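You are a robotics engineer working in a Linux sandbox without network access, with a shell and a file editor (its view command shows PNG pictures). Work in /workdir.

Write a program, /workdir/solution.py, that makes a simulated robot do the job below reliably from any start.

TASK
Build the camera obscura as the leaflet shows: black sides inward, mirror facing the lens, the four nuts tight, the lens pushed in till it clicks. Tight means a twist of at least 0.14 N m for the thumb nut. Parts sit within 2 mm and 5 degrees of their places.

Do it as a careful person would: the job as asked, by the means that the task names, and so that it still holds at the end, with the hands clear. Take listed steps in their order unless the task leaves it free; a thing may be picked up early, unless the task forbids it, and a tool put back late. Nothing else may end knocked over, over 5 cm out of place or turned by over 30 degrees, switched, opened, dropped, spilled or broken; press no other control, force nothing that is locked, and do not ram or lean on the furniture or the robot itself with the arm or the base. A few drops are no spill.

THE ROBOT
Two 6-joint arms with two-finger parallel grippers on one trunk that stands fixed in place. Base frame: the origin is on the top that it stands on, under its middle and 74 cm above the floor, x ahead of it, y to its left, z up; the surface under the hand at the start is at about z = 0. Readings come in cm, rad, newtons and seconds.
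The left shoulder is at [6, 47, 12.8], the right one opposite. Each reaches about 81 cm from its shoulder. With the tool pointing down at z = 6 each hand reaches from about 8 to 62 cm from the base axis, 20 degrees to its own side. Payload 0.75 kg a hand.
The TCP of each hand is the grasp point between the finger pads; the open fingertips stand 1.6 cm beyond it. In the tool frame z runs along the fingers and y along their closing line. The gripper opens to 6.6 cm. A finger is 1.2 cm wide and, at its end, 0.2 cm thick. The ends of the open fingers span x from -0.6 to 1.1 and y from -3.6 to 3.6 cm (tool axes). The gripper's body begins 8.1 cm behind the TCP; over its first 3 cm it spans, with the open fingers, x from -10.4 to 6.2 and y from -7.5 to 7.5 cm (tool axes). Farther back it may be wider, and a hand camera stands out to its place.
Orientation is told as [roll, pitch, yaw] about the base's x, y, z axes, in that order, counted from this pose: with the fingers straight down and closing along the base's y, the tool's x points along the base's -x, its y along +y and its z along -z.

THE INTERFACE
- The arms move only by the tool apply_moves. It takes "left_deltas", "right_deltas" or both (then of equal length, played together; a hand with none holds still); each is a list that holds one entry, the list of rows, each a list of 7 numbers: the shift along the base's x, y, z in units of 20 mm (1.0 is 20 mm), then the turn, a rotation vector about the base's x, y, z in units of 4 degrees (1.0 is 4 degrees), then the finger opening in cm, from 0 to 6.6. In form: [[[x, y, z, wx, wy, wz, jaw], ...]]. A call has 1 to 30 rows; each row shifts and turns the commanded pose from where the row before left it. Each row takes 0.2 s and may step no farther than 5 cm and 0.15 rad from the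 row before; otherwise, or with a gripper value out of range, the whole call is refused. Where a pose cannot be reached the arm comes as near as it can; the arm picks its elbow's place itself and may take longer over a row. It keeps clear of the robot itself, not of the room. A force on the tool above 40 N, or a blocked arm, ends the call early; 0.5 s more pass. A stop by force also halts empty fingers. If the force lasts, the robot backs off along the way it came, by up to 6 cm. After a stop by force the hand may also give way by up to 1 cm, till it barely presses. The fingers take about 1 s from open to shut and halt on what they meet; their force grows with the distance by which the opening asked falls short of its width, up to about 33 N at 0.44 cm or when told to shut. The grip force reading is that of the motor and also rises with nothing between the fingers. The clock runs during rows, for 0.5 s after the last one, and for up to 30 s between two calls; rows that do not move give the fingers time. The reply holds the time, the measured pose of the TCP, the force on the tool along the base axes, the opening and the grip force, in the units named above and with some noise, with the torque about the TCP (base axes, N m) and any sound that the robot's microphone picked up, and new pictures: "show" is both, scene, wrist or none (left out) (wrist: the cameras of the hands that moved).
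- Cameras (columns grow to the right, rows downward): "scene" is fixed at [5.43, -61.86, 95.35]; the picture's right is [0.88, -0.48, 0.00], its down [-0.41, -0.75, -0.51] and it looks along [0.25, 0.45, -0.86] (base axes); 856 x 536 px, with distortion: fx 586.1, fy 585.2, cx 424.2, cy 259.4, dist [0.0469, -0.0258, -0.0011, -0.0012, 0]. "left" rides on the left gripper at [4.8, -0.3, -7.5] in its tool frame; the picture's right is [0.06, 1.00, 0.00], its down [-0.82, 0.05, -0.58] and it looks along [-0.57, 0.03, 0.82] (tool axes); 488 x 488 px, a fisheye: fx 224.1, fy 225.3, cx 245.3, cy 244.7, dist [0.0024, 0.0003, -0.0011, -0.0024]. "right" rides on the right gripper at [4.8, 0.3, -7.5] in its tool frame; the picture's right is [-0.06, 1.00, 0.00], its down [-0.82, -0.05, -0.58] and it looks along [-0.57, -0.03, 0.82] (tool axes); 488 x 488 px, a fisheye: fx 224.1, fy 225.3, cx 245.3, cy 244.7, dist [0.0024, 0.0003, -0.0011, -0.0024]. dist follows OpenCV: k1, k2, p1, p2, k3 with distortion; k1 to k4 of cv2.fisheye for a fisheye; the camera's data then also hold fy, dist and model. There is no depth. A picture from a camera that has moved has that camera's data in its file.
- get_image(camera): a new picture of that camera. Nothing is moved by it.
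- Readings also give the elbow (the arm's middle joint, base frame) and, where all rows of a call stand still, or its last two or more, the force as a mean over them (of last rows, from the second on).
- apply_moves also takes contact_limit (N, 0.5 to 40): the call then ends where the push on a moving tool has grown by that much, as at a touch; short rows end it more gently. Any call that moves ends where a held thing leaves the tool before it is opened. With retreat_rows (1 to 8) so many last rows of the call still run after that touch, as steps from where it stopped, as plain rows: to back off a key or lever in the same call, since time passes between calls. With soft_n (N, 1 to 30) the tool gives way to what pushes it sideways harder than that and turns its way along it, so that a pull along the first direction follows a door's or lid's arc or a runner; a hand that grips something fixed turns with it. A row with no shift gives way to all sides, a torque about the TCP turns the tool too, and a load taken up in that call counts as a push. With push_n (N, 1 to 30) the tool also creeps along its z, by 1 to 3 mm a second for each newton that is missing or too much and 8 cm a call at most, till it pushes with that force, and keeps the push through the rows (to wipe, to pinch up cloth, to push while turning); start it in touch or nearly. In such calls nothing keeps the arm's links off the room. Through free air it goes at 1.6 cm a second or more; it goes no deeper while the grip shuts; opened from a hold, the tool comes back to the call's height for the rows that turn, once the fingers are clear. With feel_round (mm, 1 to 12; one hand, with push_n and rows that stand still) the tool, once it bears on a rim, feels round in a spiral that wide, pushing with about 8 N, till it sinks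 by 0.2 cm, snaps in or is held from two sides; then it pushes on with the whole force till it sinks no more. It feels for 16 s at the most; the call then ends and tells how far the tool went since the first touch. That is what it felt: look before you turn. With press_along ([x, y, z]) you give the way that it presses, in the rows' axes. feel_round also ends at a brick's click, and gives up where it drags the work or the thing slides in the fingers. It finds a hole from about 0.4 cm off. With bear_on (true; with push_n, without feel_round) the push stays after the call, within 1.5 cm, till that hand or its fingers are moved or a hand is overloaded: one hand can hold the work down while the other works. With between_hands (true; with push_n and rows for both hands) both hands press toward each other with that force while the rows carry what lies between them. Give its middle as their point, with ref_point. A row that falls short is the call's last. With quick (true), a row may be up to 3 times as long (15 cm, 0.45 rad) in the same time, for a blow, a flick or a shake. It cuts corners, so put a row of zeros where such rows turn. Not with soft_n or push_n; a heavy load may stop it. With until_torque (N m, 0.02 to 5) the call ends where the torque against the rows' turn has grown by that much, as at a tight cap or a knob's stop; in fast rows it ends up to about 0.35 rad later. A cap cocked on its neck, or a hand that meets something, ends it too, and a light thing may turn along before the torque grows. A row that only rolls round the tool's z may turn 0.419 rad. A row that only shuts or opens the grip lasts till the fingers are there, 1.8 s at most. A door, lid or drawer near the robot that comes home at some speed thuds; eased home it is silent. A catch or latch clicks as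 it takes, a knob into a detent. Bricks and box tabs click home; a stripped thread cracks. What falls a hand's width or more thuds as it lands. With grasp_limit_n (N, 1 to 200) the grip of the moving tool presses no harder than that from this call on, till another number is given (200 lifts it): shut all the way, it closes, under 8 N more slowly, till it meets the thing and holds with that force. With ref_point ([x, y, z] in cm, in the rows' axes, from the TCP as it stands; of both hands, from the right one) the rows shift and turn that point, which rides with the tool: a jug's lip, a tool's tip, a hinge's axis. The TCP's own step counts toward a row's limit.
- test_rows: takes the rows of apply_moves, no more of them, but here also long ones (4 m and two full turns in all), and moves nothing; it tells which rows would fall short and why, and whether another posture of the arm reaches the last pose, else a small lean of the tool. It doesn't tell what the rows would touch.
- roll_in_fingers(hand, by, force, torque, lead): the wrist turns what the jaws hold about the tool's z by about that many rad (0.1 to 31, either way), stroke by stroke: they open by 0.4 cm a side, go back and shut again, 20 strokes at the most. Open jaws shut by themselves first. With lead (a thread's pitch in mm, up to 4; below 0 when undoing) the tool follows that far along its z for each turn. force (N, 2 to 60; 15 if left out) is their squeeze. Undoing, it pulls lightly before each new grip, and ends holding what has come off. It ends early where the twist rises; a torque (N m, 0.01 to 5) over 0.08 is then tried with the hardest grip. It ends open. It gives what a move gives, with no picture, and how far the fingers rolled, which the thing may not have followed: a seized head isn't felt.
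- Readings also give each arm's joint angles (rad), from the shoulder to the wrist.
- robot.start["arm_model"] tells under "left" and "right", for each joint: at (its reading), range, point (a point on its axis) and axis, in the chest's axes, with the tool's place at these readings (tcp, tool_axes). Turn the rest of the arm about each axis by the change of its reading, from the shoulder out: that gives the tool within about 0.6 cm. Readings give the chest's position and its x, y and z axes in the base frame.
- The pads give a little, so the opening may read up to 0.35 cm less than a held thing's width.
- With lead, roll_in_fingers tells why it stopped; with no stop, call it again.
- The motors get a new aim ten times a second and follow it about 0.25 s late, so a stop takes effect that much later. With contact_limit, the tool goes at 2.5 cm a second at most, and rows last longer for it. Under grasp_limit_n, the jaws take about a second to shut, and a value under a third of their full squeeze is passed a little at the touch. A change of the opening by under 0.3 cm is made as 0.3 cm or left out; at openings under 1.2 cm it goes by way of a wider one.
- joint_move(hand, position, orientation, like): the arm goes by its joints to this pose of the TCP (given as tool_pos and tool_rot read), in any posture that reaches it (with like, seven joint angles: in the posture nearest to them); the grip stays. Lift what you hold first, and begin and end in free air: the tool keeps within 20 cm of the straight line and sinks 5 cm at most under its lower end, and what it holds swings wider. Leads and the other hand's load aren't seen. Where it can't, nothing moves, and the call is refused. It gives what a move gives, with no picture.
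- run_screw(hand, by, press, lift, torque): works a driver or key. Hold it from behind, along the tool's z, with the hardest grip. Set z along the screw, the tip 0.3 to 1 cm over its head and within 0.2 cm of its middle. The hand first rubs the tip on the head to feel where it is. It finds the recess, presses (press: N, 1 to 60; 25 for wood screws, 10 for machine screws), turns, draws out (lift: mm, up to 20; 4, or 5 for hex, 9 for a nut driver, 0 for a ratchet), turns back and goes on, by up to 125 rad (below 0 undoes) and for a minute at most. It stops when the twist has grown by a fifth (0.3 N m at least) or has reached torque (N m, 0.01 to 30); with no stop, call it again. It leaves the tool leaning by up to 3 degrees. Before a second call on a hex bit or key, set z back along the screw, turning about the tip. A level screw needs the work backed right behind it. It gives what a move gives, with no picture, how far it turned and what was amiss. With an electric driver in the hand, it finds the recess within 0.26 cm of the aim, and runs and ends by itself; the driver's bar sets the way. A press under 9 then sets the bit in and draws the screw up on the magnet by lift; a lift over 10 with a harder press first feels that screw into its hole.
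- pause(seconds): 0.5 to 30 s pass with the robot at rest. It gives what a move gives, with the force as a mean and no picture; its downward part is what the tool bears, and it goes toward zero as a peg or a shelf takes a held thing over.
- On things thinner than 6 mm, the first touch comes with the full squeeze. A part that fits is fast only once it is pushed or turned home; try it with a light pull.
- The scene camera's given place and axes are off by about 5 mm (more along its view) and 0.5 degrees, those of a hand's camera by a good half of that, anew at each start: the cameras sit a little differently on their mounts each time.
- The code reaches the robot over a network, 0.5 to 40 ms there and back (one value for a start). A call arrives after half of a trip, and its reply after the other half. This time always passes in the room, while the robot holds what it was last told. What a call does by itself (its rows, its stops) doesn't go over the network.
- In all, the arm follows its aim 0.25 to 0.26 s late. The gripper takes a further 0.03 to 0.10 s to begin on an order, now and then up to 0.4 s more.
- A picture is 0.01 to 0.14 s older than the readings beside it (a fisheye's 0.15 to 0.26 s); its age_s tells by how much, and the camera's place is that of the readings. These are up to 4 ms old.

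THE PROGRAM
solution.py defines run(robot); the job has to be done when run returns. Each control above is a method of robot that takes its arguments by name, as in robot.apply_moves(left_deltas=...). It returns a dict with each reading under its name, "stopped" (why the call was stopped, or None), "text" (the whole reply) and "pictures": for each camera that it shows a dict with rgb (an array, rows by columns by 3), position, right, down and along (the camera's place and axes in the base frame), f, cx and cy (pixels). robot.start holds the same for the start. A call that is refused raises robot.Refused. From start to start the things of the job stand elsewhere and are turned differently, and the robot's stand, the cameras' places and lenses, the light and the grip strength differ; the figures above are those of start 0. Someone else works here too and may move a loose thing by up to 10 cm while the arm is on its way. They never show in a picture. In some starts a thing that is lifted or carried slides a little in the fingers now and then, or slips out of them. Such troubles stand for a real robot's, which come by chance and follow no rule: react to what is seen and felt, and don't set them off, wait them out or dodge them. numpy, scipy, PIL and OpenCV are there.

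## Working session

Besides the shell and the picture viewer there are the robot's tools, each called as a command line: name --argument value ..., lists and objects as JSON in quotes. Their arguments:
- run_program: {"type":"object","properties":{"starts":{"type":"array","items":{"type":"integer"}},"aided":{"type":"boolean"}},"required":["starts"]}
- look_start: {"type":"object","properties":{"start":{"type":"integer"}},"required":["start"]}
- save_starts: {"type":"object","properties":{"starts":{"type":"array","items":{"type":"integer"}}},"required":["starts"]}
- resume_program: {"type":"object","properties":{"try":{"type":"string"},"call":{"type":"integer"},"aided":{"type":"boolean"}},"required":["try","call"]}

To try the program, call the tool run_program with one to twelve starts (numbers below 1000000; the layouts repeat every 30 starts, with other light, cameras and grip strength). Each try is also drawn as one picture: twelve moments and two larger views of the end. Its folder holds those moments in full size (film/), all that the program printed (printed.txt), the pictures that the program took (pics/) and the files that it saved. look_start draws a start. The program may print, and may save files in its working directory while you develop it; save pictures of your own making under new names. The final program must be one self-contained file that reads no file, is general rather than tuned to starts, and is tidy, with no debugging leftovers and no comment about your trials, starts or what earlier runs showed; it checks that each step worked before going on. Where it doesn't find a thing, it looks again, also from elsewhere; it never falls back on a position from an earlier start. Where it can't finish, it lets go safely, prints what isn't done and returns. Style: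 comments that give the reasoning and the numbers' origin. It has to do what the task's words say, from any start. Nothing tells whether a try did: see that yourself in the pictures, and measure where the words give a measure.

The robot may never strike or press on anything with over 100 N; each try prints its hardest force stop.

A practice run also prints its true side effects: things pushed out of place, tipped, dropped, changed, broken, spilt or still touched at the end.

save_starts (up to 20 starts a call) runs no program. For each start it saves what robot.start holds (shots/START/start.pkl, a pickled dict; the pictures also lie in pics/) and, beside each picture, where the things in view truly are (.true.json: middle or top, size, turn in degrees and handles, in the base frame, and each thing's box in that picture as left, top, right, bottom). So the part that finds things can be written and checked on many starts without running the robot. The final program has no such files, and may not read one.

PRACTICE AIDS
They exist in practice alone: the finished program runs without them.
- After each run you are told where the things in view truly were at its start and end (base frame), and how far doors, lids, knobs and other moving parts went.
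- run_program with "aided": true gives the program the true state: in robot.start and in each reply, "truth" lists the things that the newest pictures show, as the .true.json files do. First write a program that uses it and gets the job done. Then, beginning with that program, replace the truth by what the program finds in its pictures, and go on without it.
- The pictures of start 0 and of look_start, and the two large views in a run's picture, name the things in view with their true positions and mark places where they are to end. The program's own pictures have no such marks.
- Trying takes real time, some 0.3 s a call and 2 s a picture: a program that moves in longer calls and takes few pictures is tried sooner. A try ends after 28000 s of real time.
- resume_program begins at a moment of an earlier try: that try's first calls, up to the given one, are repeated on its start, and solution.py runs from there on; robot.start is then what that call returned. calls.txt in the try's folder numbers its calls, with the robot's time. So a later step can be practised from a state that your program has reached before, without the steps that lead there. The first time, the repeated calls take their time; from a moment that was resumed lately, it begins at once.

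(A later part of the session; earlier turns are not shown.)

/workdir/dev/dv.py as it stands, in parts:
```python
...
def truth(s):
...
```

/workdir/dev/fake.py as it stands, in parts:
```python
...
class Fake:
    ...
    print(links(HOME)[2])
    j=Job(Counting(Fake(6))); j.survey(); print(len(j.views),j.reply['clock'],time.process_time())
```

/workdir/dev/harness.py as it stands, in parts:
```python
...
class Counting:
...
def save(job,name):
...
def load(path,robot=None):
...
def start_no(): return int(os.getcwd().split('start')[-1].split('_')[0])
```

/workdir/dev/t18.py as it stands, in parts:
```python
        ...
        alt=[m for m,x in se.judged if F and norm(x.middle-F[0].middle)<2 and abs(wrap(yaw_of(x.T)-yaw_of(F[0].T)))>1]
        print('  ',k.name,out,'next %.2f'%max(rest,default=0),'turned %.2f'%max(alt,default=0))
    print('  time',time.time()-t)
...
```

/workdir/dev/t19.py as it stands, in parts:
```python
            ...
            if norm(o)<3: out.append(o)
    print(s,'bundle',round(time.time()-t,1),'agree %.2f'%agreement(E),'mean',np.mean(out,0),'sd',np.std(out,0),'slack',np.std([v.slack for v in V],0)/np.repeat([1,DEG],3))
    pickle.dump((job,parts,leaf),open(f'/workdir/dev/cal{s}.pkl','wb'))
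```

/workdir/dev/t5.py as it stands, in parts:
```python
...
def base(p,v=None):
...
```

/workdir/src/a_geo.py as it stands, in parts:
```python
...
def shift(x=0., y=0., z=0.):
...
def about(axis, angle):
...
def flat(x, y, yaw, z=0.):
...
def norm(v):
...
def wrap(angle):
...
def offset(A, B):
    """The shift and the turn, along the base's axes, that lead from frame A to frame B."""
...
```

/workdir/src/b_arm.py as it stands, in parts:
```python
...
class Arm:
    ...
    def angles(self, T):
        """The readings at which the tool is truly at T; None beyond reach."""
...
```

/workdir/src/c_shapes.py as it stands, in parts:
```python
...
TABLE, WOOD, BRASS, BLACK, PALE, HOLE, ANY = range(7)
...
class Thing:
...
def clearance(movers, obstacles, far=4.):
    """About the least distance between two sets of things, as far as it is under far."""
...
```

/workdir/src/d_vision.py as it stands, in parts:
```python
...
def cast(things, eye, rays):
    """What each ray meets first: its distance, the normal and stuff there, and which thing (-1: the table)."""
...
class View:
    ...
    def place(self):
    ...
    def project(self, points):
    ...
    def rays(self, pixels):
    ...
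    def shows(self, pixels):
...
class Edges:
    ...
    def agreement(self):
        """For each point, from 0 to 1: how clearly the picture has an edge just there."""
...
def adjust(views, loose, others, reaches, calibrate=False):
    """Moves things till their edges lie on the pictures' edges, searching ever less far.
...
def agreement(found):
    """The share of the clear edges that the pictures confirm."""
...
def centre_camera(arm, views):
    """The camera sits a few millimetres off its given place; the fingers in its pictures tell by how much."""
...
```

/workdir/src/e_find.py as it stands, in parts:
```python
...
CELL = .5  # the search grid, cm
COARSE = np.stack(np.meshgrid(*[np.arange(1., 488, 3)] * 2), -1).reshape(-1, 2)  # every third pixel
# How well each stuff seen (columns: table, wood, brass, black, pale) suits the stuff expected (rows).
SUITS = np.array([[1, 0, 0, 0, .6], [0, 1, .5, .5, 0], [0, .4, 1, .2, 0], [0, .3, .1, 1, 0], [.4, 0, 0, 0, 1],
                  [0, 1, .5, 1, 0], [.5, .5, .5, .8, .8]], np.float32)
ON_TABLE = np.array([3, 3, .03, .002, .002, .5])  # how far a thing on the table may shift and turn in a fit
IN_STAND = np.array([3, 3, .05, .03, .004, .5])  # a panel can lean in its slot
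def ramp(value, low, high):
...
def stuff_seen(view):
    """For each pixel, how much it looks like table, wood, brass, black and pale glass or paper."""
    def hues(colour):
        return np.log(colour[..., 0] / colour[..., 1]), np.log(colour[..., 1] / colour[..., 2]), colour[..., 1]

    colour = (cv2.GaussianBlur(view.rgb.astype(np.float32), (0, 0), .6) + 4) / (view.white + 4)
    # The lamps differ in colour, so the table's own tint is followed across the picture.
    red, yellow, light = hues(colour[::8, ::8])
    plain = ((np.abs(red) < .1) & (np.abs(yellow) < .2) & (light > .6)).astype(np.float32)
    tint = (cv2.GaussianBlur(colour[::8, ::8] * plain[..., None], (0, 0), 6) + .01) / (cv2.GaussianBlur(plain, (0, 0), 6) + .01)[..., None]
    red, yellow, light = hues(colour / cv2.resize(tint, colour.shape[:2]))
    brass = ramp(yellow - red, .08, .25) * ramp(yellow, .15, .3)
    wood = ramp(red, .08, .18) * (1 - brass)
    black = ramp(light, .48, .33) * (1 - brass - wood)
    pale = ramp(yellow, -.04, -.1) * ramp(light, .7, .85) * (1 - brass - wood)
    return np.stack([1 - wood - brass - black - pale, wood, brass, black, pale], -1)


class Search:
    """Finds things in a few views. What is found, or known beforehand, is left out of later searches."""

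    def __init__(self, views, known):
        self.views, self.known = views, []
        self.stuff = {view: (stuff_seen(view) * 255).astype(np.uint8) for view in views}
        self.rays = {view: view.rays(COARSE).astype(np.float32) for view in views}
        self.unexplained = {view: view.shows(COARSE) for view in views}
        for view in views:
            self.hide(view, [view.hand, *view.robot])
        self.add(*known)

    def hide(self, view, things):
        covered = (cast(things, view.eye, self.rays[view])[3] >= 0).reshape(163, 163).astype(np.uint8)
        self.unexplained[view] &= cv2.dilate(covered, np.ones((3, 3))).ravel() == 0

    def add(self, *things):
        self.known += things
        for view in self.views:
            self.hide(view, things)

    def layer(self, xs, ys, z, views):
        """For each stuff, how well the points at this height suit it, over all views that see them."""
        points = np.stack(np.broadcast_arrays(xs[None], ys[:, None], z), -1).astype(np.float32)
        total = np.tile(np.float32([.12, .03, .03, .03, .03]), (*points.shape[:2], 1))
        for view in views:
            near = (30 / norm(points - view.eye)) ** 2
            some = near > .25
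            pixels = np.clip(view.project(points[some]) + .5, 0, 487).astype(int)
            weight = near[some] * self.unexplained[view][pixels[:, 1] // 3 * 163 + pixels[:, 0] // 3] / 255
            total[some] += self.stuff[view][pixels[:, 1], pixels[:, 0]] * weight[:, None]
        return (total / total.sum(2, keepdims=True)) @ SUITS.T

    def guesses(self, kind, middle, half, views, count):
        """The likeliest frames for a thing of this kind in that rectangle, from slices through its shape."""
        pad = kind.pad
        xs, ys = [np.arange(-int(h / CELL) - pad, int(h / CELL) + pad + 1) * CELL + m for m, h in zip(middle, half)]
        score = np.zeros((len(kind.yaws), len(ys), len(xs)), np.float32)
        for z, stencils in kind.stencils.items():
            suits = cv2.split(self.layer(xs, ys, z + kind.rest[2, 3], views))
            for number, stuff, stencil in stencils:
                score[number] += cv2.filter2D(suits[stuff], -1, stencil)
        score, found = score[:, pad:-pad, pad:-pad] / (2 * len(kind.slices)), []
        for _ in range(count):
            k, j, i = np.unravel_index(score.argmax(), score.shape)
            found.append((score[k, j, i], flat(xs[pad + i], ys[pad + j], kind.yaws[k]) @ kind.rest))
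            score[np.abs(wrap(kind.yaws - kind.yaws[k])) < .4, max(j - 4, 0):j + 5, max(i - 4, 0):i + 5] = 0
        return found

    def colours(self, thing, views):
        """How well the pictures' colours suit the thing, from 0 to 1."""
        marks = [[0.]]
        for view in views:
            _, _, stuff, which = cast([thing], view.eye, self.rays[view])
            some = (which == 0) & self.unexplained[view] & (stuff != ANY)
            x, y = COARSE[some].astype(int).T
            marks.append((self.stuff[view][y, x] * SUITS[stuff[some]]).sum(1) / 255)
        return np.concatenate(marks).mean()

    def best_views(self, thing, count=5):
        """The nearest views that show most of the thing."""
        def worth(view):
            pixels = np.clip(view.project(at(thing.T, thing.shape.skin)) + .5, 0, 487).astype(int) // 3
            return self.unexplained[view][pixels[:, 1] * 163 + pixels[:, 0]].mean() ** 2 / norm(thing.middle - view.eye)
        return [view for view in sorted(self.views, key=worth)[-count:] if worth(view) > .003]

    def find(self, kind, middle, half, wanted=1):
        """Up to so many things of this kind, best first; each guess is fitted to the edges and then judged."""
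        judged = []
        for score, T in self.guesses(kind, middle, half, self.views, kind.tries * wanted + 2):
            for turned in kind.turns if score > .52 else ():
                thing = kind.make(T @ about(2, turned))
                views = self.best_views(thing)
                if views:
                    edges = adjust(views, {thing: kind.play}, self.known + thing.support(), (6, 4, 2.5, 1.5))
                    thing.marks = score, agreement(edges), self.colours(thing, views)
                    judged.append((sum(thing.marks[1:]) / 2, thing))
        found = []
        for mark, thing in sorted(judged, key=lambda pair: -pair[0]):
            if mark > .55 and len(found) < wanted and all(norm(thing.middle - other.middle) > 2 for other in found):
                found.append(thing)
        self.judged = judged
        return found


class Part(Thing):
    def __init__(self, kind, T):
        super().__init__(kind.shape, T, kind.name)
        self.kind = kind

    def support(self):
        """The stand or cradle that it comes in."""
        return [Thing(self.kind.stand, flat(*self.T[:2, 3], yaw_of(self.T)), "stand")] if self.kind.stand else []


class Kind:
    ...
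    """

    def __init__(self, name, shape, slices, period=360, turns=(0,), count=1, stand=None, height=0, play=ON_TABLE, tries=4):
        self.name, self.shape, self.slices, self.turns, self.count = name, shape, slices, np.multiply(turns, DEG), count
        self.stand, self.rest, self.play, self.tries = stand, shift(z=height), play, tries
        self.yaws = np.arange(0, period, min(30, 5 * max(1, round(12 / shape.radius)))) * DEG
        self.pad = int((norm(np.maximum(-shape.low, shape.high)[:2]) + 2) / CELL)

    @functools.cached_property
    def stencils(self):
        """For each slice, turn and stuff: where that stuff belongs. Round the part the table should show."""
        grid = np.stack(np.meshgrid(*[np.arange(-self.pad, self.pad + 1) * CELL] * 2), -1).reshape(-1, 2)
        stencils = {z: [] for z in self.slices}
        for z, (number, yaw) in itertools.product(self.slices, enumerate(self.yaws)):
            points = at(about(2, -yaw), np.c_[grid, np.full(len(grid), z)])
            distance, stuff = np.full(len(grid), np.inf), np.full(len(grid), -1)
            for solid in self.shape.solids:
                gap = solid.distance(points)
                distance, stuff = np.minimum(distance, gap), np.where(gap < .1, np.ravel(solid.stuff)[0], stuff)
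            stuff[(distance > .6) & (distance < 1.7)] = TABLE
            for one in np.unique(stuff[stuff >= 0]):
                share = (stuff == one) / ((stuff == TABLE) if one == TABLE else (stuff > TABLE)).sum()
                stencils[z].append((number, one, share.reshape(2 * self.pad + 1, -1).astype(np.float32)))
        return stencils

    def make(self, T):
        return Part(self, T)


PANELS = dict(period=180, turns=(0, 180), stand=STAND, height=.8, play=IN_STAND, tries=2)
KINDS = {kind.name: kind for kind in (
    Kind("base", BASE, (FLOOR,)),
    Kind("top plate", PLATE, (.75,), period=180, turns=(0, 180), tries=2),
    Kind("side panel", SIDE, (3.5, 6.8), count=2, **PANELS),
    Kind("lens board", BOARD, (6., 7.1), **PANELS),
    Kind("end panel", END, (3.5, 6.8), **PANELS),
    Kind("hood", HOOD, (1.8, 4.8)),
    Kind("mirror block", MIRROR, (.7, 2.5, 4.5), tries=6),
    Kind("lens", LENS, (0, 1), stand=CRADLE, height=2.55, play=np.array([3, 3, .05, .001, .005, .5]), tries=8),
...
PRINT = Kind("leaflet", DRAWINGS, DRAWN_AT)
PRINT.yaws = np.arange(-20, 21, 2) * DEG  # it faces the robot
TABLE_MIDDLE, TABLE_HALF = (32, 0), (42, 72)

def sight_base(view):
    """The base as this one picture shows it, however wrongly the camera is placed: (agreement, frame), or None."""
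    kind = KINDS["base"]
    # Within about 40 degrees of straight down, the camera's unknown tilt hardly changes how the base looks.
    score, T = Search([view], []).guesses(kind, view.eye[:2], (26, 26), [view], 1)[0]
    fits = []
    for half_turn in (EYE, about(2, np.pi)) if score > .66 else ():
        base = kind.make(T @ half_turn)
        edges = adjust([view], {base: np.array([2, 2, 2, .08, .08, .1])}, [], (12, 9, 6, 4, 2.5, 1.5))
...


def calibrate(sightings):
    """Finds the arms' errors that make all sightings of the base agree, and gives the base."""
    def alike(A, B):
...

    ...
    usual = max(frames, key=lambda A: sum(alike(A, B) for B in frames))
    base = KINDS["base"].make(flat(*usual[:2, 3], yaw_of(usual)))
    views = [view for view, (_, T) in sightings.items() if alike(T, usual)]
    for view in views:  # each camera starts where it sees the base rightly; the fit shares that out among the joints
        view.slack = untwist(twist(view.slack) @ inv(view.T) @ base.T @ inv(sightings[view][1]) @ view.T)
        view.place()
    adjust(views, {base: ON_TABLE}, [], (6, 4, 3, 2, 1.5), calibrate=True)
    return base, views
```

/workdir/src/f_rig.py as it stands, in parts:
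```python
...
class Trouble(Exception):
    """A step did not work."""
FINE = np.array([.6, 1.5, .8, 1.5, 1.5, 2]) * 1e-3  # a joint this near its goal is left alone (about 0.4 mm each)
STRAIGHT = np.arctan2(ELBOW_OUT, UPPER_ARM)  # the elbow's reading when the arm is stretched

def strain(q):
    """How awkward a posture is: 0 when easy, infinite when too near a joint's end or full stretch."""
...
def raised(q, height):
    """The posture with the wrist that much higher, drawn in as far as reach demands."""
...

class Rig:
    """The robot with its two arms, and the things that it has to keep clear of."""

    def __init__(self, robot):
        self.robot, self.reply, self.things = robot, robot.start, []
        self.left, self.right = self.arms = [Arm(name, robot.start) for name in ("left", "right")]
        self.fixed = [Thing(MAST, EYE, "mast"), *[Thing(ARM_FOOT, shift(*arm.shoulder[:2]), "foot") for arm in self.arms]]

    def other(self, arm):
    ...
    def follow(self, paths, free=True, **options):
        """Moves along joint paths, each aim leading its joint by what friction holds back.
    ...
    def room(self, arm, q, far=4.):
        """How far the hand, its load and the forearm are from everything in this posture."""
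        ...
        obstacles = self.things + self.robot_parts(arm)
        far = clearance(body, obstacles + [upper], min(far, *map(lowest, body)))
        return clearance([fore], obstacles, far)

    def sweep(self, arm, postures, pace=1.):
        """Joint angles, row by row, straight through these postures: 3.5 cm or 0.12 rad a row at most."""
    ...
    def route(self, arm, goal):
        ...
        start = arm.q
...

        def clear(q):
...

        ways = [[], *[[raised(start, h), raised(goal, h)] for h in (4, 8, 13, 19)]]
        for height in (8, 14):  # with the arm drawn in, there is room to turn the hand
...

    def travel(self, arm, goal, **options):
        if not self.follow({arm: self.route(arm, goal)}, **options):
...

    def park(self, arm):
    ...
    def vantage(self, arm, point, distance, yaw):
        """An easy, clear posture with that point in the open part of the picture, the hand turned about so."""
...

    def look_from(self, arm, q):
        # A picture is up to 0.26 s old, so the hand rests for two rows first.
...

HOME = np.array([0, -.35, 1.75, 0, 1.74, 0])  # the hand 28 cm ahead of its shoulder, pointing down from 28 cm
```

View /workdir/a.png

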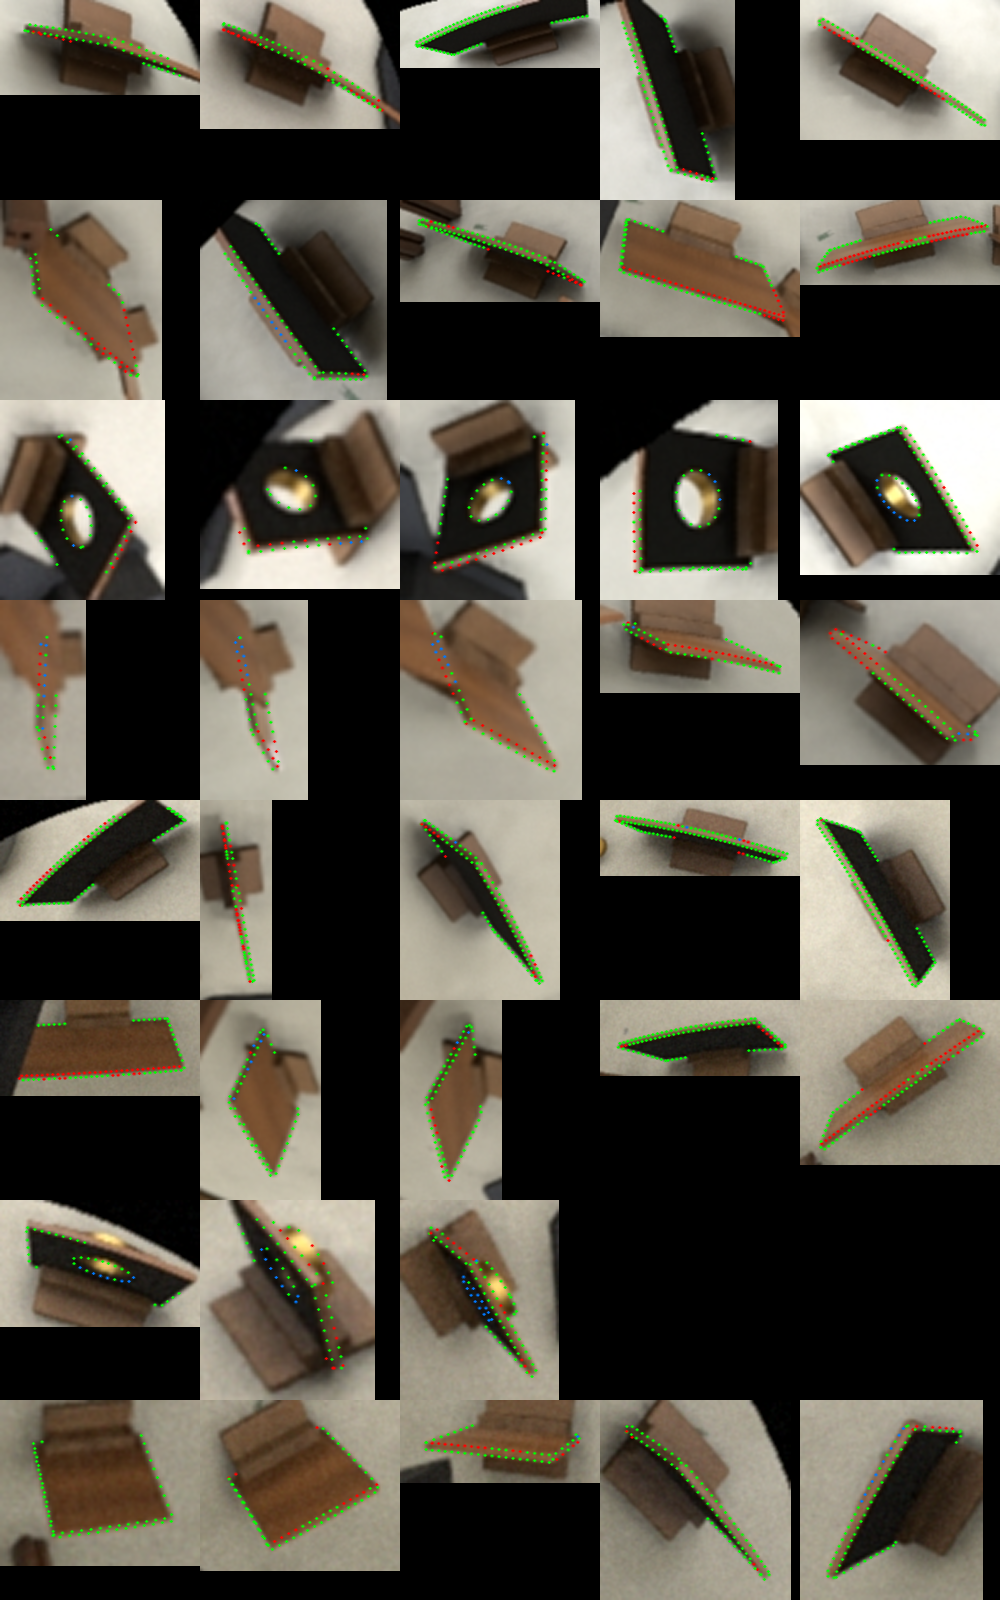

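```bash
cd /workdir; python - <<'E'
p='src/e_find.py'; s=open(p).read()
a=s.index('class Search:'); b=s.index('class Part(Thing)')
s=s[:a]+'''class Search:
    """Finds things in a few views. What is found, or known beforehand, is left out of later searches."""

    def __init__(self, views, known):
        self.views, self.known, self.doubts = views, [], []
        self.stuff = {view: (stuff_seen(view) * 255).astype(np.uint8) for view in views}
        self.rays = {view: view.rays(COARSE).astype(np.float32) for view in views}
        self.unexplained = {view: view.shows(COARSE) for view in views}
        for view in views:
            self.hide(view, [view.hand, *view.robot])
        self.add(*known)

    def hide(self, view, things):
        covered = (cast(things, view.eye, self.rays[view])[3] >= 0).reshape(163, 163).astype(np.uint8)
        self.unexplained[view] &= cv2.dilate(covered, np.ones((3, 3))).ravel() == 0

    def add(self, *things):
        self.known += things
        for view in self.views:
            self.hide(view, things)

    def layer(self, xs, ys, z):
        """For each stuff, how well the points at this height suit it, over all views that see them."""
        points = np.stack(np.broadcast_arrays(xs[None], ys[:, None], z), -1).astype(np.float32)
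        total = np.tile(np.float32([.12, .03, .03, .03, .03, .03]), (*points.shape[:2], 1))
        for view in self.views:
            near = (30 / norm(points - view.eye)) ** 2
            some = near > .25
            pixels = np.clip(view.project(points[some]) + .5, 0, 487).astype(int)
            weight = near[some] * self.unexplained[view][pixels[:, 1] // 3 * 163 + pixels[:, 0] // 3] / 255
            total[some] += self.stuff[view][pixels[:, 1], pixels[:, 0]] * weight[:, None]
        return (total / total[..., :5].sum(2, keepdims=True)) @ SUITS.T

    def guesses(self, kind, middle, half, count):
        """The likeliest frames for a thing of this kind in that rectangle, from slices through its shape."""
        pad = kind.pad
        xs, ys = [np.arange(-int(h / CELL) - pad, int(h / CELL) + pad + 1) * CELL + m for m, h in zip(middle, half)]
        score = np.zeros((len(kind.yaws), len(ys), len(xs)), np.float32)
        for z, stencils in kind.stencils.items():
            suits = cv2.split(self.layer(xs, ys, z + kind.rest[2, 3]))
            for number, stuff, stencil in stencils:
                score[number] += cv2.filter2D(suits[stuff], -1, stencil)
        score, found = score[:, pad:-pad, pad:-pad], []
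        for _ in range(count):
            k, j, i = np.unravel_index(score.argmax(), score.shape)
            found.append((score[k, j, i], flat(xs[pad + i], ys[pad + j], kind.yaws[k]) @ kind.rest))
            score[np.abs(wrap(kind.yaws - kind.yaws[k])) < .4, max(j - 4, 0):j + 5, max(i - 4, 0):i + 5] = 0
        return found

    def cover(self, thing, view):
        """Over the unexplained pixels that the thing would cover: their number, how they suit it, and how the table."""
        _, _, stuff, which = cast([thing], view.eye, self.rays[view])
        some = (which == 0) & self.unexplained[view]
        x, y = COARSE[some].astype(int).T
        seen = self.stuff[view][y, x] / 255
        return np.array([some.sum(), (seen * SUITS[stuff[some]]).sum(), seen[:, TABLE].sum()])

    def judge(self, part):
        """Fits a guess to the edges in its best views. Gives how well it then suits them (0 to 1), and how much it explains."""
        covers = {view: self.cover(part, view)[0] for view in self.views if norm(part.middle - view.eye) < 55}
        views = [view for view in sorted(covers, key=covers.get)[-6:] if covers[view] > 8]
        edges = adjust(views, {part: part.kind.play}, self.known + part.support(), (6, 4, 2.5, 1.5))
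        count, suited, bare = sum([self.cover(part, view) for view in views], np.array([1, 0, 0]))
        part.marks = agreement(edges), suited / count
        return (2 * agreement(edges) + suited / count) / 3, suited - bare

    def find(self, kinds, middle, half):
        """One part for each entry of kinds, as far as they show. Kinds that look alike compete for what is seen."""
        judged, found, wanted = [], [], list(kinds)
        for kind in dict.fromkeys(kinds):
            for score, T in self.guesses(kind, middle, half, kind.tries * kinds.count(kind) + 2):
                parts = [Part(kind, T @ about(2, turned)) for turned in kind.turns if score > .45]
                judged += [(*self.judge(part), part) for part in parts]
                for part in parts: part.score = score
        alike = len(set(kinds)) > 1
        for mark, _, part in sorted(judged, key=lambda entry: -entry[0] * (entry[1] if alike else 1)):
            if part.kind in wanted and clearance([part], found + self.known, 0) > -.15 and all(norm(part.middle - other.middle) > 1.5 for other in found):
                if mark > .55:
                    found.append(part)
                    wanted.remove(part.kind)
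                else:
                    self.doubts.append((mark, part))
        self.judged = judged
        self.add(*found, *[stand for part in found for stand in part.support()])
        return found


'''+s[b:]
s=s.replace('''# How well each stuff seen (columns: table, wood, brass, black, pale) suits the stuff expected (rows).
SUITS = np.array([[1, 0, 0, 0, .6], [0, 1, .5, .5, 0], [0, .4, 1, .2, 0], [0, .3, .1, 1, 0], [.4, 0, 0, 0, 1],
                  [0, 1, .5, 1, 0], [.5, .5, .5, .8, .8]], np.float32)''','''EDGE = ANY + 1
# How well what is seen (columns: table, wood, brass, black, pale, an edge) suits what is expected (rows).
SUITS = np.array([[1, 0, 0, 0, .6, 0], [0, 1, .5, .5, 0, 0], [0, .4, 1, .2, 0, 0], [0, .3, .1, 1, 0, 0], [.4, 0, 0, 0, 1, 0],
                  [0, 1, .5, 1, 0, 0], [.7, .6, .8, .7, .8, 0], [0, 0, 0, 0, 0, 1]], np.float32)''')
s=s.replace('''    return np.stack([1 - wood - brass - black - pale, wood, brass, black, pale], -1)''','''    edge = ramp(cv2.morphologyEx(np.log(light), cv2.MORPH_GRADIENT, np.ones((5, 5))), .12, .4)
    return np.stack([1 - wood - brass - black - pale, wood, brass, black, pale, edge], -1)''')
s=s.replace('''black and pale glass or paper."""''','''black, pale glass and an edge."""''')
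a=s.index('    @functools.cached_property'); b=s.index('PANELS = dict')
s=s[:a]+'''    @functools.cached_property
    def stencils(self):
        """For each slice, turn and stuff: where that stuff belongs. The part, its upper edges and the table round it count alike."""
        grid = np.stack(np.meshgrid(*[np.arange(-self.pad, self.pad + 1) * CELL] * 2), -1).reshape(-1, 2)
        wires = self.shape.skin[self.shape.distance(self.shape.skin + [0, 0, .1]) > .03]
        stencils = {z: [] for z in self.slices}
        for number, yaw in enumerate(self.yaws):
            masks = []
            for z in self.slices:
                points = at(about(2, -yaw), np.c_[grid, np.full(len(grid), z)])
                distance, stuff = np.full(len(grid), np.inf), np.full(len(grid), -1)
                for solid in self.shape.solids:
                    gap = solid.distance(points)
                    distance, stuff = np.minimum(distance, gap), np.where(gap < .1, np.ravel(solid.stuff)[0], stuff)
                stuff[(distance > .6) & (distance < 1.7)] = TABLE
                if self.edges:
                    stuff[norm(points[:, None] - wires).min(1) < .36] = EDGE
                masks += [(z, one, stuff == one) for one in np.unique(stuff[stuff >= 0])]
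            groups = [one if one in (TABLE, EDGE) else WOOD for _, one, _ in masks]
            for (z, one, mask), group in zip(masks, groups):
                total = len(set(groups)) * sum(other.sum() for (_, _, other), its in zip(masks, groups) if its == group)
                stencils[z].append((number, one, (mask / total).reshape(2 * self.pad + 1, -1).astype(np.float32)))
        return stencils


'''+s[b:]
s=s.replace('play=ON_TABLE, tries=4):','play=ON_TABLE, tries=4, edges=False):').replace('self.stand, self.rest, self.play, self.tries = stand, shift(z=height), play, tries','self.stand, self.rest, self.play, self.tries, self.edges = stand, shift(z=height), play, tries, edges')
s=s.replace('play=IN_STAND, tries=2)','play=IN_STAND, tries=3, edges=True)')
s=s.replace('SIDE, (3.5, 6.8)','SIDE, (6.5, 7.55)').replace('BOARD, (6., 7.1)','BOARD, (6.5, 7.55)').replace('END, (3.5, 6.8)','END, (6.5, 7.55)')
s=s.replace('MIRROR, (.7, 2.5, 4.5), tries=6','MIRROR, (.85, 2.6, 4.4, 6.1), tries=6, edges=True')
s=s.replace('''    score, T = Search([view], []).guesses(kind, view.eye[:2], (26, 26), [view], 1)[0]''','''    score, T = Search([view], []).guesses(kind, view.eye[:2], (26, 26), 1)[0]''')
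s=s.replace('base = kind.make(T @ half_turn)','base = Part(kind, T @ half_turn)').replace('KINDS["base"].make(flat(','Part(KINDS["base"], flat(')
s=s.replace('''TABLE_MIDDLE,''','''# Large, clear things are sought first; each line's kinds are sought together.
FAMILIES = [["top plate"], ["hood"], ["lens"], ["post"], ["side panel", "lens board", "end panel"], ["screen"], ["mirror block"], ["nut"]]
TABLE_MIDDLE,''',1)
open(p,'w').write(s)
p='src/d_vision.py'; s=open(p).read()
open(p,'w').write(s)
E
cat > dev/t21.py <<'E'
from dv import *
from g_job import *
for s in [int(a) for a in sys.argv[1:]] or (3,5,6,8,22,28):
    job,parts,leaf=pickle.load(open(f'/workdir/dev/cal{s}.pkl','rb')); V=job.views; TR=truth(s); t=time.time()
    se=Search(V,[leaf,parts[0]]); print('==',s)
    for fam in FAMILIES:
        kinds=[KINDS[n] for n in fam for _ in range(KINDS[n].count)]
        F=se.find(kinds,TABLE_MIDDLE,TABLE_HALF); out=[]
        for f in F:
            c=[x for x in TR if x.shape is f.shape] or [f]; b=min(c,key=lambda x:norm(x.middle-f.middle)); o=offset(b.T,f.T)
            out.append(f"{f.name[:4]} {f.score:.2f},{f.marks[0]:.2f},{f.marks[1]:.2f}"+(f" WRONG d{norm(o[:2]):.1f} {o[5]/DEG:.0f}" if norm(o[:2])>1.5 or (abs(o[5])>.1 and f.name not in('post','nut','screen')) else ''))
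        rest=[m for m,_,x in se.judged if all(norm(x.middle-f.middle)>2 for f in F)]
        print('  ',len(kinds)-len(F),out,'next %.2f'%max(rest,default=0))
    print('  time',time.time()-t)
E
cd dev; (python t21.py 3 5 6 > o1 & python t21.py 8 22 28 >o2; wait; cat o1 o2)
```

```text
== 3
   0 ['top  0.77,0.84,0.74'] next 0.62
   0 ['hood 0.76,0.82,0.91'] next 0.00
   0 ['lens 0.77,0.68,0.89'] next 0.00
   0 ['post 0.85,0.79,0.86', 'post 0.77,0.76,0.81', 'post 0.77,0.74,0.82', 'post 0.79,0.66,0.86'] next 0.43
   0 ['side 0.74,0.56,0.94', 'side 0.71,0.78,0.91', 'end  0.74,0.68,0.90', 'lens 0.75,0.45,0.76 WRONG d19.6 47'] next 0.73
   0 ['scre 0.81,0.64,0.71'] next 0.28
   0 ['mirr 0.70,0.82,0.73'] next 0.37
   0 ['nut 0.93,0.83,0.86', 'nut 0.92,0.84,0.83', 'nut 0.91,0.78,0.88 WRONG d5.3 -23', 'nut 0.90,0.77,0.89'] next 0.00
  time 14.953569650650024
== 5
   0 ['top  0.85,0.84,0.93'] next 0.63
   0 ['hood 0.71,0.87,0.91'] next 0.00
   0 ['lens 0.79,0.63,0.88'] next 0.33
   1 ['post 0.85,0.76,0.86', 'post 0.82,0.70,0.69', 'post 0.73,0.64,0.76'] next 0.41
   0 ['side 0.70,0.76,0.86', 'side 0.76,0.63,0.94', 'end  0.81,0.71,0.85', 'lens 0.80,0.67,0.71'] next 0.64
   0 ['scre 0.81,0.64,0.72'] next 0.00
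   0 ['mirr 0.69,0.89,0.73'] next 0.29
   0 ['nut 0.95,0.86,0.89 WRONG d11.2 -14', 'nut 0.95,0.85,0.89', 'nut 0.94,0.86,0.86', 'nut 0.92,0.82,0.82'] next 0.31
  time 14.696365118026733
== 6
   0 ['top  0.90,0.77,0.88'] next 0.41
   0 ['hood 0.73,0.76,0.88'] next 0.00
   0 ['lens 0.81,0.62,0.88'] next 0.27
   0 ['post 0.79,0.80,0.89', 'post 0.84,0.75,0.84', 'post 0.81,0.72,0.86', 'post 0.84,0.65,0.84'] next 0.50
   1 ['end  0.76,0.74,0.92', 'side 0.74,0.57,0.77', 'lens 0.81,0.55,0.86'] next 0.57
   0 ['scre 0.83,0.53,0.71'] next 0.29
   0 ['mirr 0.70,0.84,0.72'] next 0.32
   0 ['nut 0.92,0.85,0.88', 'nut 0.92,0.80,0.89', 'nut 0.93,0.81,0.84 WRONG d5.7 127', 'nut 0.91,0.78,0.87'] next 0.00
  time 16.658772230148315
== 8
   0 ['top  0.80,0.86,0.94'] next 0.52
   0 ['hood 0.72,0.86,0.93'] next 0.00
   0 ['lens 0.80,0.74,0.89'] next 0.12
   0 ['post 0.82,0.79,0.86', 'post 0.86,0.76,0.88', 'post 0.85,0.72,0.89', 'post 0.80,0.65,0.80'] next 0.41
   0 ['side 0.73,0.47,0.91', 'end  0.76,0.50,0.91 WRONG d34.1 22', 'side 0.72,0.62,0.84', 'lens 0.76,0.65,0.79 WRONG d16.3 -42'] next 0.64
   0 ['scre 0.82,0.71,0.67'] next 0.31
   0 ['mirr 0.67,0.92,0.75'] next 0.30
   0 ['nut 0.94,0.83,0.91', 'nut 0.93,0.77,0.92', 'nut 0.93,0.58,0.91 WRONG d6.5 63', 'nut 0.96,0.55,0.87'] next 0.17
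  time 14.557941675186157
== 22
   0 ['top  0.76,0.80,0.74'] next 0.57
   0 ['hood 0.75,0.76,0.90'] next 0.00
   0 ['lens 0.78,0.64,0.85'] next 0.19
   0 ['post 0.78,0.81,0.87', 'post 0.84,0.73,0.84', 'post 0.76,0.73,0.76', 'post 0.85,0.61,0.83'] next 0.42
   1 ['side 0.68,0.57,0.91', 'side 0.68,0.72,0.81', 'end  0.74,0.52,0.88'] next 0.51
   0 ['scre 0.83,0.64,0.72'] next 0.32
   0 ['mirr 0.66,0.74,0.74'] next 0.47
   0 ['nut 0.92,0.78,0.84', 'nut 0.92,0.74,0.89 WRONG d14.2 115', 'nut 0.89,0.67,0.84', 'nut 0.82,0.60,0.56'] next 0.00
  time 13.469297170639038
== 28
   0 ['top  0.79,0.81,0.88'] next 0.59
   0 ['hood 0.71,0.68,0.89'] next 0.00
   0 ['lens 0.81,0.61,0.86'] next 0.21
   0 ['post 0.84,0.79,0.87', 'post 0.83,0.79,0.86', 'post 0.85,0.77,0.83', 'post 0.83,0.67,0.76'] next 0.45
   0 ['side 0.76,0.70,0.91', 'side 0.70,0.81,0.80', 'end  0.80,0.79,0.90', 'lens 0.76,0.44,0.79 WRONG d16.1 55'] next 0.72
   0 ['scre 0.83,0.60,0.68'] next 0.00
   0 ['mirr 0.65,0.83,0.72'] next 0.58
   0 ['nut 0.93,0.83,0.87', 'nut 0.93,0.78,0.85 WRONG d17.5 80', 'nut 0.93,0.58,0.89', 'nut 0.93,0.53,0.93'] next 0.00
  time 16.69058084487915
```

```bash
cd /workdir; python - <<'E'
p='src/e_find.py'; s=open(p).read()
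a=s.index('        alike = len(set(kinds))'); b=s.index('class Part(Thing)')
s=s[:a]+'''        for mark, _, part in sorted(judged, key=lambda entry: -entry[0] * (entry[1] if len(set(kinds)) > 1 else 1)):
            whole = [part, *part.support()]
            if part.kind in wanted and clearance(whole, self.known, 0) > -.15 and all(norm(part.middle - other.middle) > 1.5 for other in found):
                if mark > .55:
                    found.append(part)
                    wanted.remove(part.kind)
                    self.add(*whole)
                else:
                    self.doubts.append((mark, part))
        self.judged = judged
        return found


'''+s[b:]
s=s.replace('''clearance(whole, self.known, 0) > -.15 and all(norm(part.middle - other.middle) > 1.5 for other in found):''','''all(apart(thing, other) for thing in whole for other in self.known):''')
s=s.replace('''class Search:''','''def apart(a, b):
    return norm(a.middle - b.middle) > (5 if a.name == b.name == "stand" else 1.5) and clearance([a], [b], 0) > -.3


class Search:''')
open(p,'w').write(s)
E
cd dev; (python t21.py 3 5 6 > o1 & python t21.py 8 22 28 >o2; wait; cat o1 o2 | grep -E "side|==")
```

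```text
== 3
   0 ['side 0.74,0.56,0.94', 'side 0.71,0.78,0.91', 'end  0.74,0.68,0.90', 'lens 0.78,0.69,0.71'] next 0.73
== 5
   0 ['side 0.70,0.76,0.86', 'side 0.76,0.63,0.94', 'end  0.81,0.71,0.85', 'lens 0.80,0.67,0.71'] next 0.64
== 6
   1 ['end  0.76,0.74,0.92', 'side 0.74,0.57,0.77', 'lens 0.81,0.55,0.86'] next 0.57
== 8
   1 ['side 0.73,0.47,0.91', 'end  0.75,0.73,0.89', 'side 0.72,0.62,0.84'] next 0.64
== 22
   1 ['side 0.68,0.57,0.91', 'side 0.68,0.72,0.81', 'end  0.74,0.52,0.88'] next 0.51
== 28
   1 ['side 0.76,0.70,0.91', 'side 0.70,0.81,0.80', 'end  0.80,0.79,0.90'] next 0.72
```

```bash
cd /workdir; python - <<'E'
p='src/f_rig.py'; s=open(p).read()
a=s.index('        ways = [[], *[[raised'); b=s.index('    def travel(')
s=s[:a]+'''        def free(way):
            path = self.sweep(arm, way)
            return all(clear(q) for q in path[::2]) and all(clear(q) for q in path[1::2])

        ways = [[start, goal], *[[start, raised(start, h), raised(goal, h), goal] for h in (4, 8, 13, 19)]]
        way = next(filter(free, ways), None) or detour(start, goal, free)
        if way is None:
            raise Trouble("no clear way for the " + arm.name + " arm")
        return self.sweep(arm, way, .8 if arm.load else 1)

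'''+s[b:]
s=s.replace('''class Rig:''','''def detour(start, goal, free):
    """Grows random trees of free moves from both ends, upward and toward the drawn-in posture, till they meet."""
    trees, dice = ([[start]], [[goal]]), np.random.default_rng(0)
    for side in (0, 1) * 150:
        chain = trees[side][dice.integers(len(trees[side]))]
        via = raised(chain[-1], dice.uniform(0, 8))
        via = via + dice.uniform(0, 1) ** 2 * (HOME - via) * [.3, 1, 1, 1, 1, 0] + dice.normal(0, [.1, .04, .06, .06, .06, .3])
        if (via > LOW + .07).all() and (via < HIGH - .07).all() and strain(via) < np.inf and free([chain[-1], via]):
            trees[side].append(chain + [via])
            other = min(trees[1 - side], key=lambda other: norm((other[-1] - via) * [3, 3, 2, 1, 1, .5]))
            if free([via, other[-1]]):
                way = (chain + [via] + other[::-1])[::1 - 2 * side]
                for k in range(len(way) - 2, 0, -1):
                    if free([way[k - 1], way[k + 1]]):
                        del way[k]
                return way
    return None


class Rig:''')
s=s.replace('''HOME = np.array([0, -.35, 1.75, 0, 1.74, 0])  # the hand 28 cm ahead of its shoulder, pointing down from 28 cm
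''','').rstrip()+'\n'
s=s.replace('''STRAIGHT =''','''HOME = np.array([0, -.35, 1.75, 0, 1.74, 0])  # the hand 28 cm ahead of its shoulder, pointing down from 28 cm
STRAIGHT =''',1)
s=s.replace('''        self.robot, self.reply, self.things = robot, robot.start, []
''','''        self.robot, self.reply, self.things = robot, robot.start, []
        self.floor = ROD_TOP  # till all things are found, the hands stay above the tallest
''')
s=s.replace('min(far, *map(lowest, body)))','min(far, min(map(lowest, body)) - self.floor))')
s=s.replace('''    def look_from(self''','''    def look_at(self, arm, point, distance, roll=0.):
        """A list with a view of that point, or an empty one if the arm cannot get there."""
        q = self.vantage(arm, point, distance, np.arctan2(*(point - arm.shoulder)[1::-1]) - roll)
        try:
            return [] if q is None else [self.look_from(arm, q)]
        except Trouble:
            return []

    def look_from(self''')
open(p,'w').write(s)
E
cat > src/g_survey.py <<'E'
from f_rig import *

# ---------------------------------------------------------------- the survey

# Where the left hand looks from at first (the right one mirrors it): x, y, z, then yaw and two leans in degrees.
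# All lie above the parts and short of the leaflet. The turns vary widely so that each joint's error shows.
SWEEP = [(4, 22, 24, -20, 0, 0), (17, 11, 24, -110, 0, 10), (26, -1, 24, -60, -20, 0), (35, 5, 24, 20, -10, 18),
         (33, 14, 21, -120, 10, -15), (41, 25, 24, -80, 0, -15), (28, 26, 27, -20, -10, 10), (16, 24, 24, 30, 5, -10),
         (24, 35, 24, -15, -5, 0), (36, 41, 23, -60, -10, -10), (31, 54, 25, 30, 10, 5)]
FAR = [(55, 27), (52, 52)]  # looked at once the leaflet's place is known


class Surveyor(Rig):
    def sweep_views(self, extra):
        """One hand sweeps outward while the other sweeps inward."""
        def posture(arm, x, y, z, yaw, pitch, roll):
            return arm.angles(flat(x, arm.side * y, arm.side * (yaw + extra) * DEG, z) @ DOWN @ about(1, pitch * DEG) @ about(0, arm.side * roll * DEG))

        self.park(self.right)
        views = []
        for places in zip(SWEEP, SWEEP[::-1]):
            self.follow({arm: self.sweep(arm, [arm.q, posture(arm, *place)]) for arm, place in zip(self.arms, places)}, still=2, show="wrist")
            views += [self.view(arm) for arm in self.arms]
        return views

    def find_base(self):
        """Finds the base and the leaflet, and with the base a first calibration of the arms. Gives all views taken."""
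        def sight(views):
            return {view: seen for view in views for seen in [sight_base(view)] if seen}

        for extra in (0, 35):
            views = self.sweep_views(extra)
            for arm in self.arms:
                centre_camera(arm, [view for view in views if view.arm is arm])
            sightings = sight(views)
            if sightings:
                break
        else:
            raise Trouble("the base is nowhere to be seen")
        self.base = calibrate(views, sightings)
        self.things = [self.base, self.find_leaflet(views)]
        for arm in (self.right, self.left):
            self.park(self.other(arm))
            for roll in np.array([130, 60, -60, -130, 0]) * DEG * np.sign(arm.q[5]):
                if sum(view.arm is arm for view in sightings) < 6:
                    more = self.look_at(arm, at(self.base.T, (0, 0, 2)), 28, roll)
                    views += more
                    sightings.update(sight(more))
            for x, y in FAR:
                views += self.look_at(arm, np.array([x, arm.side * y, 0]), 30)
        self.base = calibrate(views, sightings)
        self.things = [self.base, self.find_leaflet(views)]
        return views

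    def find_leaflet(self, views):
        return Thing(LEAFLET, Search(views, [self.base]).guesses(PRINT, (53, 0), (18, 40), 1)[0][1], "leaflet")

    def parts(self, name=None):
        return [thing for thing in self.things if isinstance(thing, Part) and name in (None, thing.name)]

    def missing(self, names):
        return [KINDS[name] for name in names for _ in range(KINDS[name].count - len(self.parts(name)))]

    def survey(self):
        """Finds all parts. What the views leave unexplained is looked at again, from nearer and from other sides."""
        views = self.find_base()
        for attempt in range(4):
            search = Search(views, self.things)
            for family in FAMILIES:
                search.find(self.missing(family), TABLE_MIDDLE, TABLE_HALF)
            self.things = search.known
            loose = {part: part.kind.play for part in self.parts()}
            edges = adjust(views, loose, [thing for thing in self.things if thing not in loose], (4, 3, 2, 1.5), calibrate=True)
            print("survey", attempt, len(views), "agree %.2f" % agreement(edges), "missing", [kind.name for kind in self.missing(KINDS)])
            if not self.missing(KINDS):
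                break
            for point in search.riddles(len(self.missing(KINDS)) + 1 + attempt):
                arm = self.left if point[1] > 0 else self.right
                self.park(self.other(arm))
                for roll in (-50, 50):
                    views += self.look_at(arm, point, 24, (roll + 40 * attempt) * DEG)
        else:
            raise Trouble("not found: " + ", ".join(kind.name for kind in self.missing(KINDS)))
        self.floor, self.views = 0, views
E
rm src/g_job.py
python - <<'E'
p='/workdir/src/e_find.py'; s=open(p).read()
s=s.replace('''def calibrate(sightings):''','''def calibrate(views, sightings):''')
s=s.replace('''    views = [view for view, (_, T) in sightings.items() if alike(T, usual)]
    for view in views:  # each''','''    good = [view for view, (_, T) in sightings.items() if alike(T, usual)]
    for view in good:  # each''')
s=s.replace('''    adjust(views, {base: ON_TABLE}, [], (6, 4, 3, 2, 1.5), calibrate=True)
    return base, views''','''    adjust(good, {base: ON_TABLE}, [], (6, 4, 3, 2, 1.5), calibrate=True)
    for view in views:
        view.place()
    return base''')
s=s.replace('''        self.views, self.known, self.doubts = views, [], []''','''        self.views, self.known = views, []''')
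a=s.index('            if part.kind in wanted and'); b=s.index('class Part(Thing)')
s=s[:a]+'''            if mark > .55 and part.kind in wanted and all(apart(thing, other) for thing in whole for other in self.known):
                found.append(part)
                wanted.remove(part.kind)
                self.add(*whole)
        self.judged = judged
        return found

    def riddles(self, count):
        """The places on the table that look least like bare table, though nothing known is there."""
        xs, ys = [np.arange(m - h, m + h, CELL) for m, h in zip(TABLE_MIDDLE, TABLE_HALF)]
        points = np.stack(np.broadcast_arrays(xs[None], ys[:, None], .7), -1)
        odd = 1 - self.layer(xs, ys, .7)[..., TABLE]
        for thing in [*self.known, *self.views[0].robot[:3]]:
            odd[thing.shape.distance(at(inv(thing.T), points.reshape(-1, 3))).reshape(odd.shape) < 1.5] = 0
        odd, found = cv2.GaussianBlur(odd, (0, 0), 1.5), []
        for _ in range(count):
            found.append(points[np.unravel_index(odd.argmax(), odd.shape)] + [0, 0, 2])
            odd[norm(points[..., :2] - found[-1][:2]) < 9] = 0
        return found


'''+s[b:]
s=s.replace("TABLE_MIDDLE, TABLE_HALF = (32, 0), (42, 72)","TABLE_MIDDLE, TABLE_HALF = (32, 0), (41, 70)")
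open(p,'w').write(s)
E
cat > solution.py <<'E'
import os; os.environ['OPENBLAS_NUM_THREADS']='1'
import sys; sys.path.insert(0,'/workdir/dev')
from harness import *
from g_survey import *
import dv
def run(robot):
    cv2.setNumThreads(1)
    job=Surveyor(Counting(robot))
    try: job.survey()
    except Trouble as e: print('TROUBLE',e)
    TR=dv.truth(start_no()); out=[]
    for f in job.parts():
        c=[x for x in TR if x.shape is f.shape]
        if c:
            b=min(c,key=lambda x:norm(x.middle-f.middle)); o=offset(b.T,f.T)
            if norm(o[:2])>1.5 or (abs(o[5])>.1 and f.name not in('post','nut','screen')): print('WRONG',f.name,f.middle,o)
            else: out.append(o[:2])
    print(np.mean(out,0),np.std(out,0),'leaflet',job.things[1].T[:2,3]); save(job,'survey')
E
sed -i 's/from g_job/from g_survey/; s/j=Job(Counting(Fake(6))); j.survey()/j=Surveyor(Counting(Fake(6))); j.sweep_views(0); j.sweep_views(35); j.views=[]/' dev/fake.py; cd dev; python fake.py; python - <<'E'
from dv import *
from g_survey import *
from harness import *
from fake import Fake
j=Surveyor(Counting(Fake(6))); j.floor=11
old=j.follow
def f(paths,**k):
    n=max(map(len,paths.values())); q0={a:a.q for a in j.arms}; m=9
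    for i in range(n):
        for a,p in paths.items(): a.q=p[min(i,len(p)-1)]
        m=min(m,*[j.room(a,a.q,9) for a in j.arms])
    for a in j.arms: a.q=q0[a]
    print(n,round(m,1),end=' | '); return old(paths,**k)
j.follow=f; j.sweep_views(0); print(); j.sweep_views(35)
E
```

```text
[[-1.    0.    0.   24.9 ]
 [ 0.    1.    0.    0.  ]
 [-0.    0.   -1.   15.34]
 [ 0.    0.    0.    1.  ]]
0 137.20000000000076 0.433276713
4 9 | 11 9 | 14 4.7 | 9 7.2 | 12 8.9 | 21 7.5 | 10 7.7 | 10 7.5 | 21 7.2 | 12 9 | 9 6.1 | 14 4.7 | 
14 9 | 15 9 | 14 8.0 | 9 7.2 | 12 6.8 | 21 7.5 | 10 7.8 | 10 7.5 | 21 7.5 | 12 8.1 | 9 7.5 | 14 8.5 | 
```

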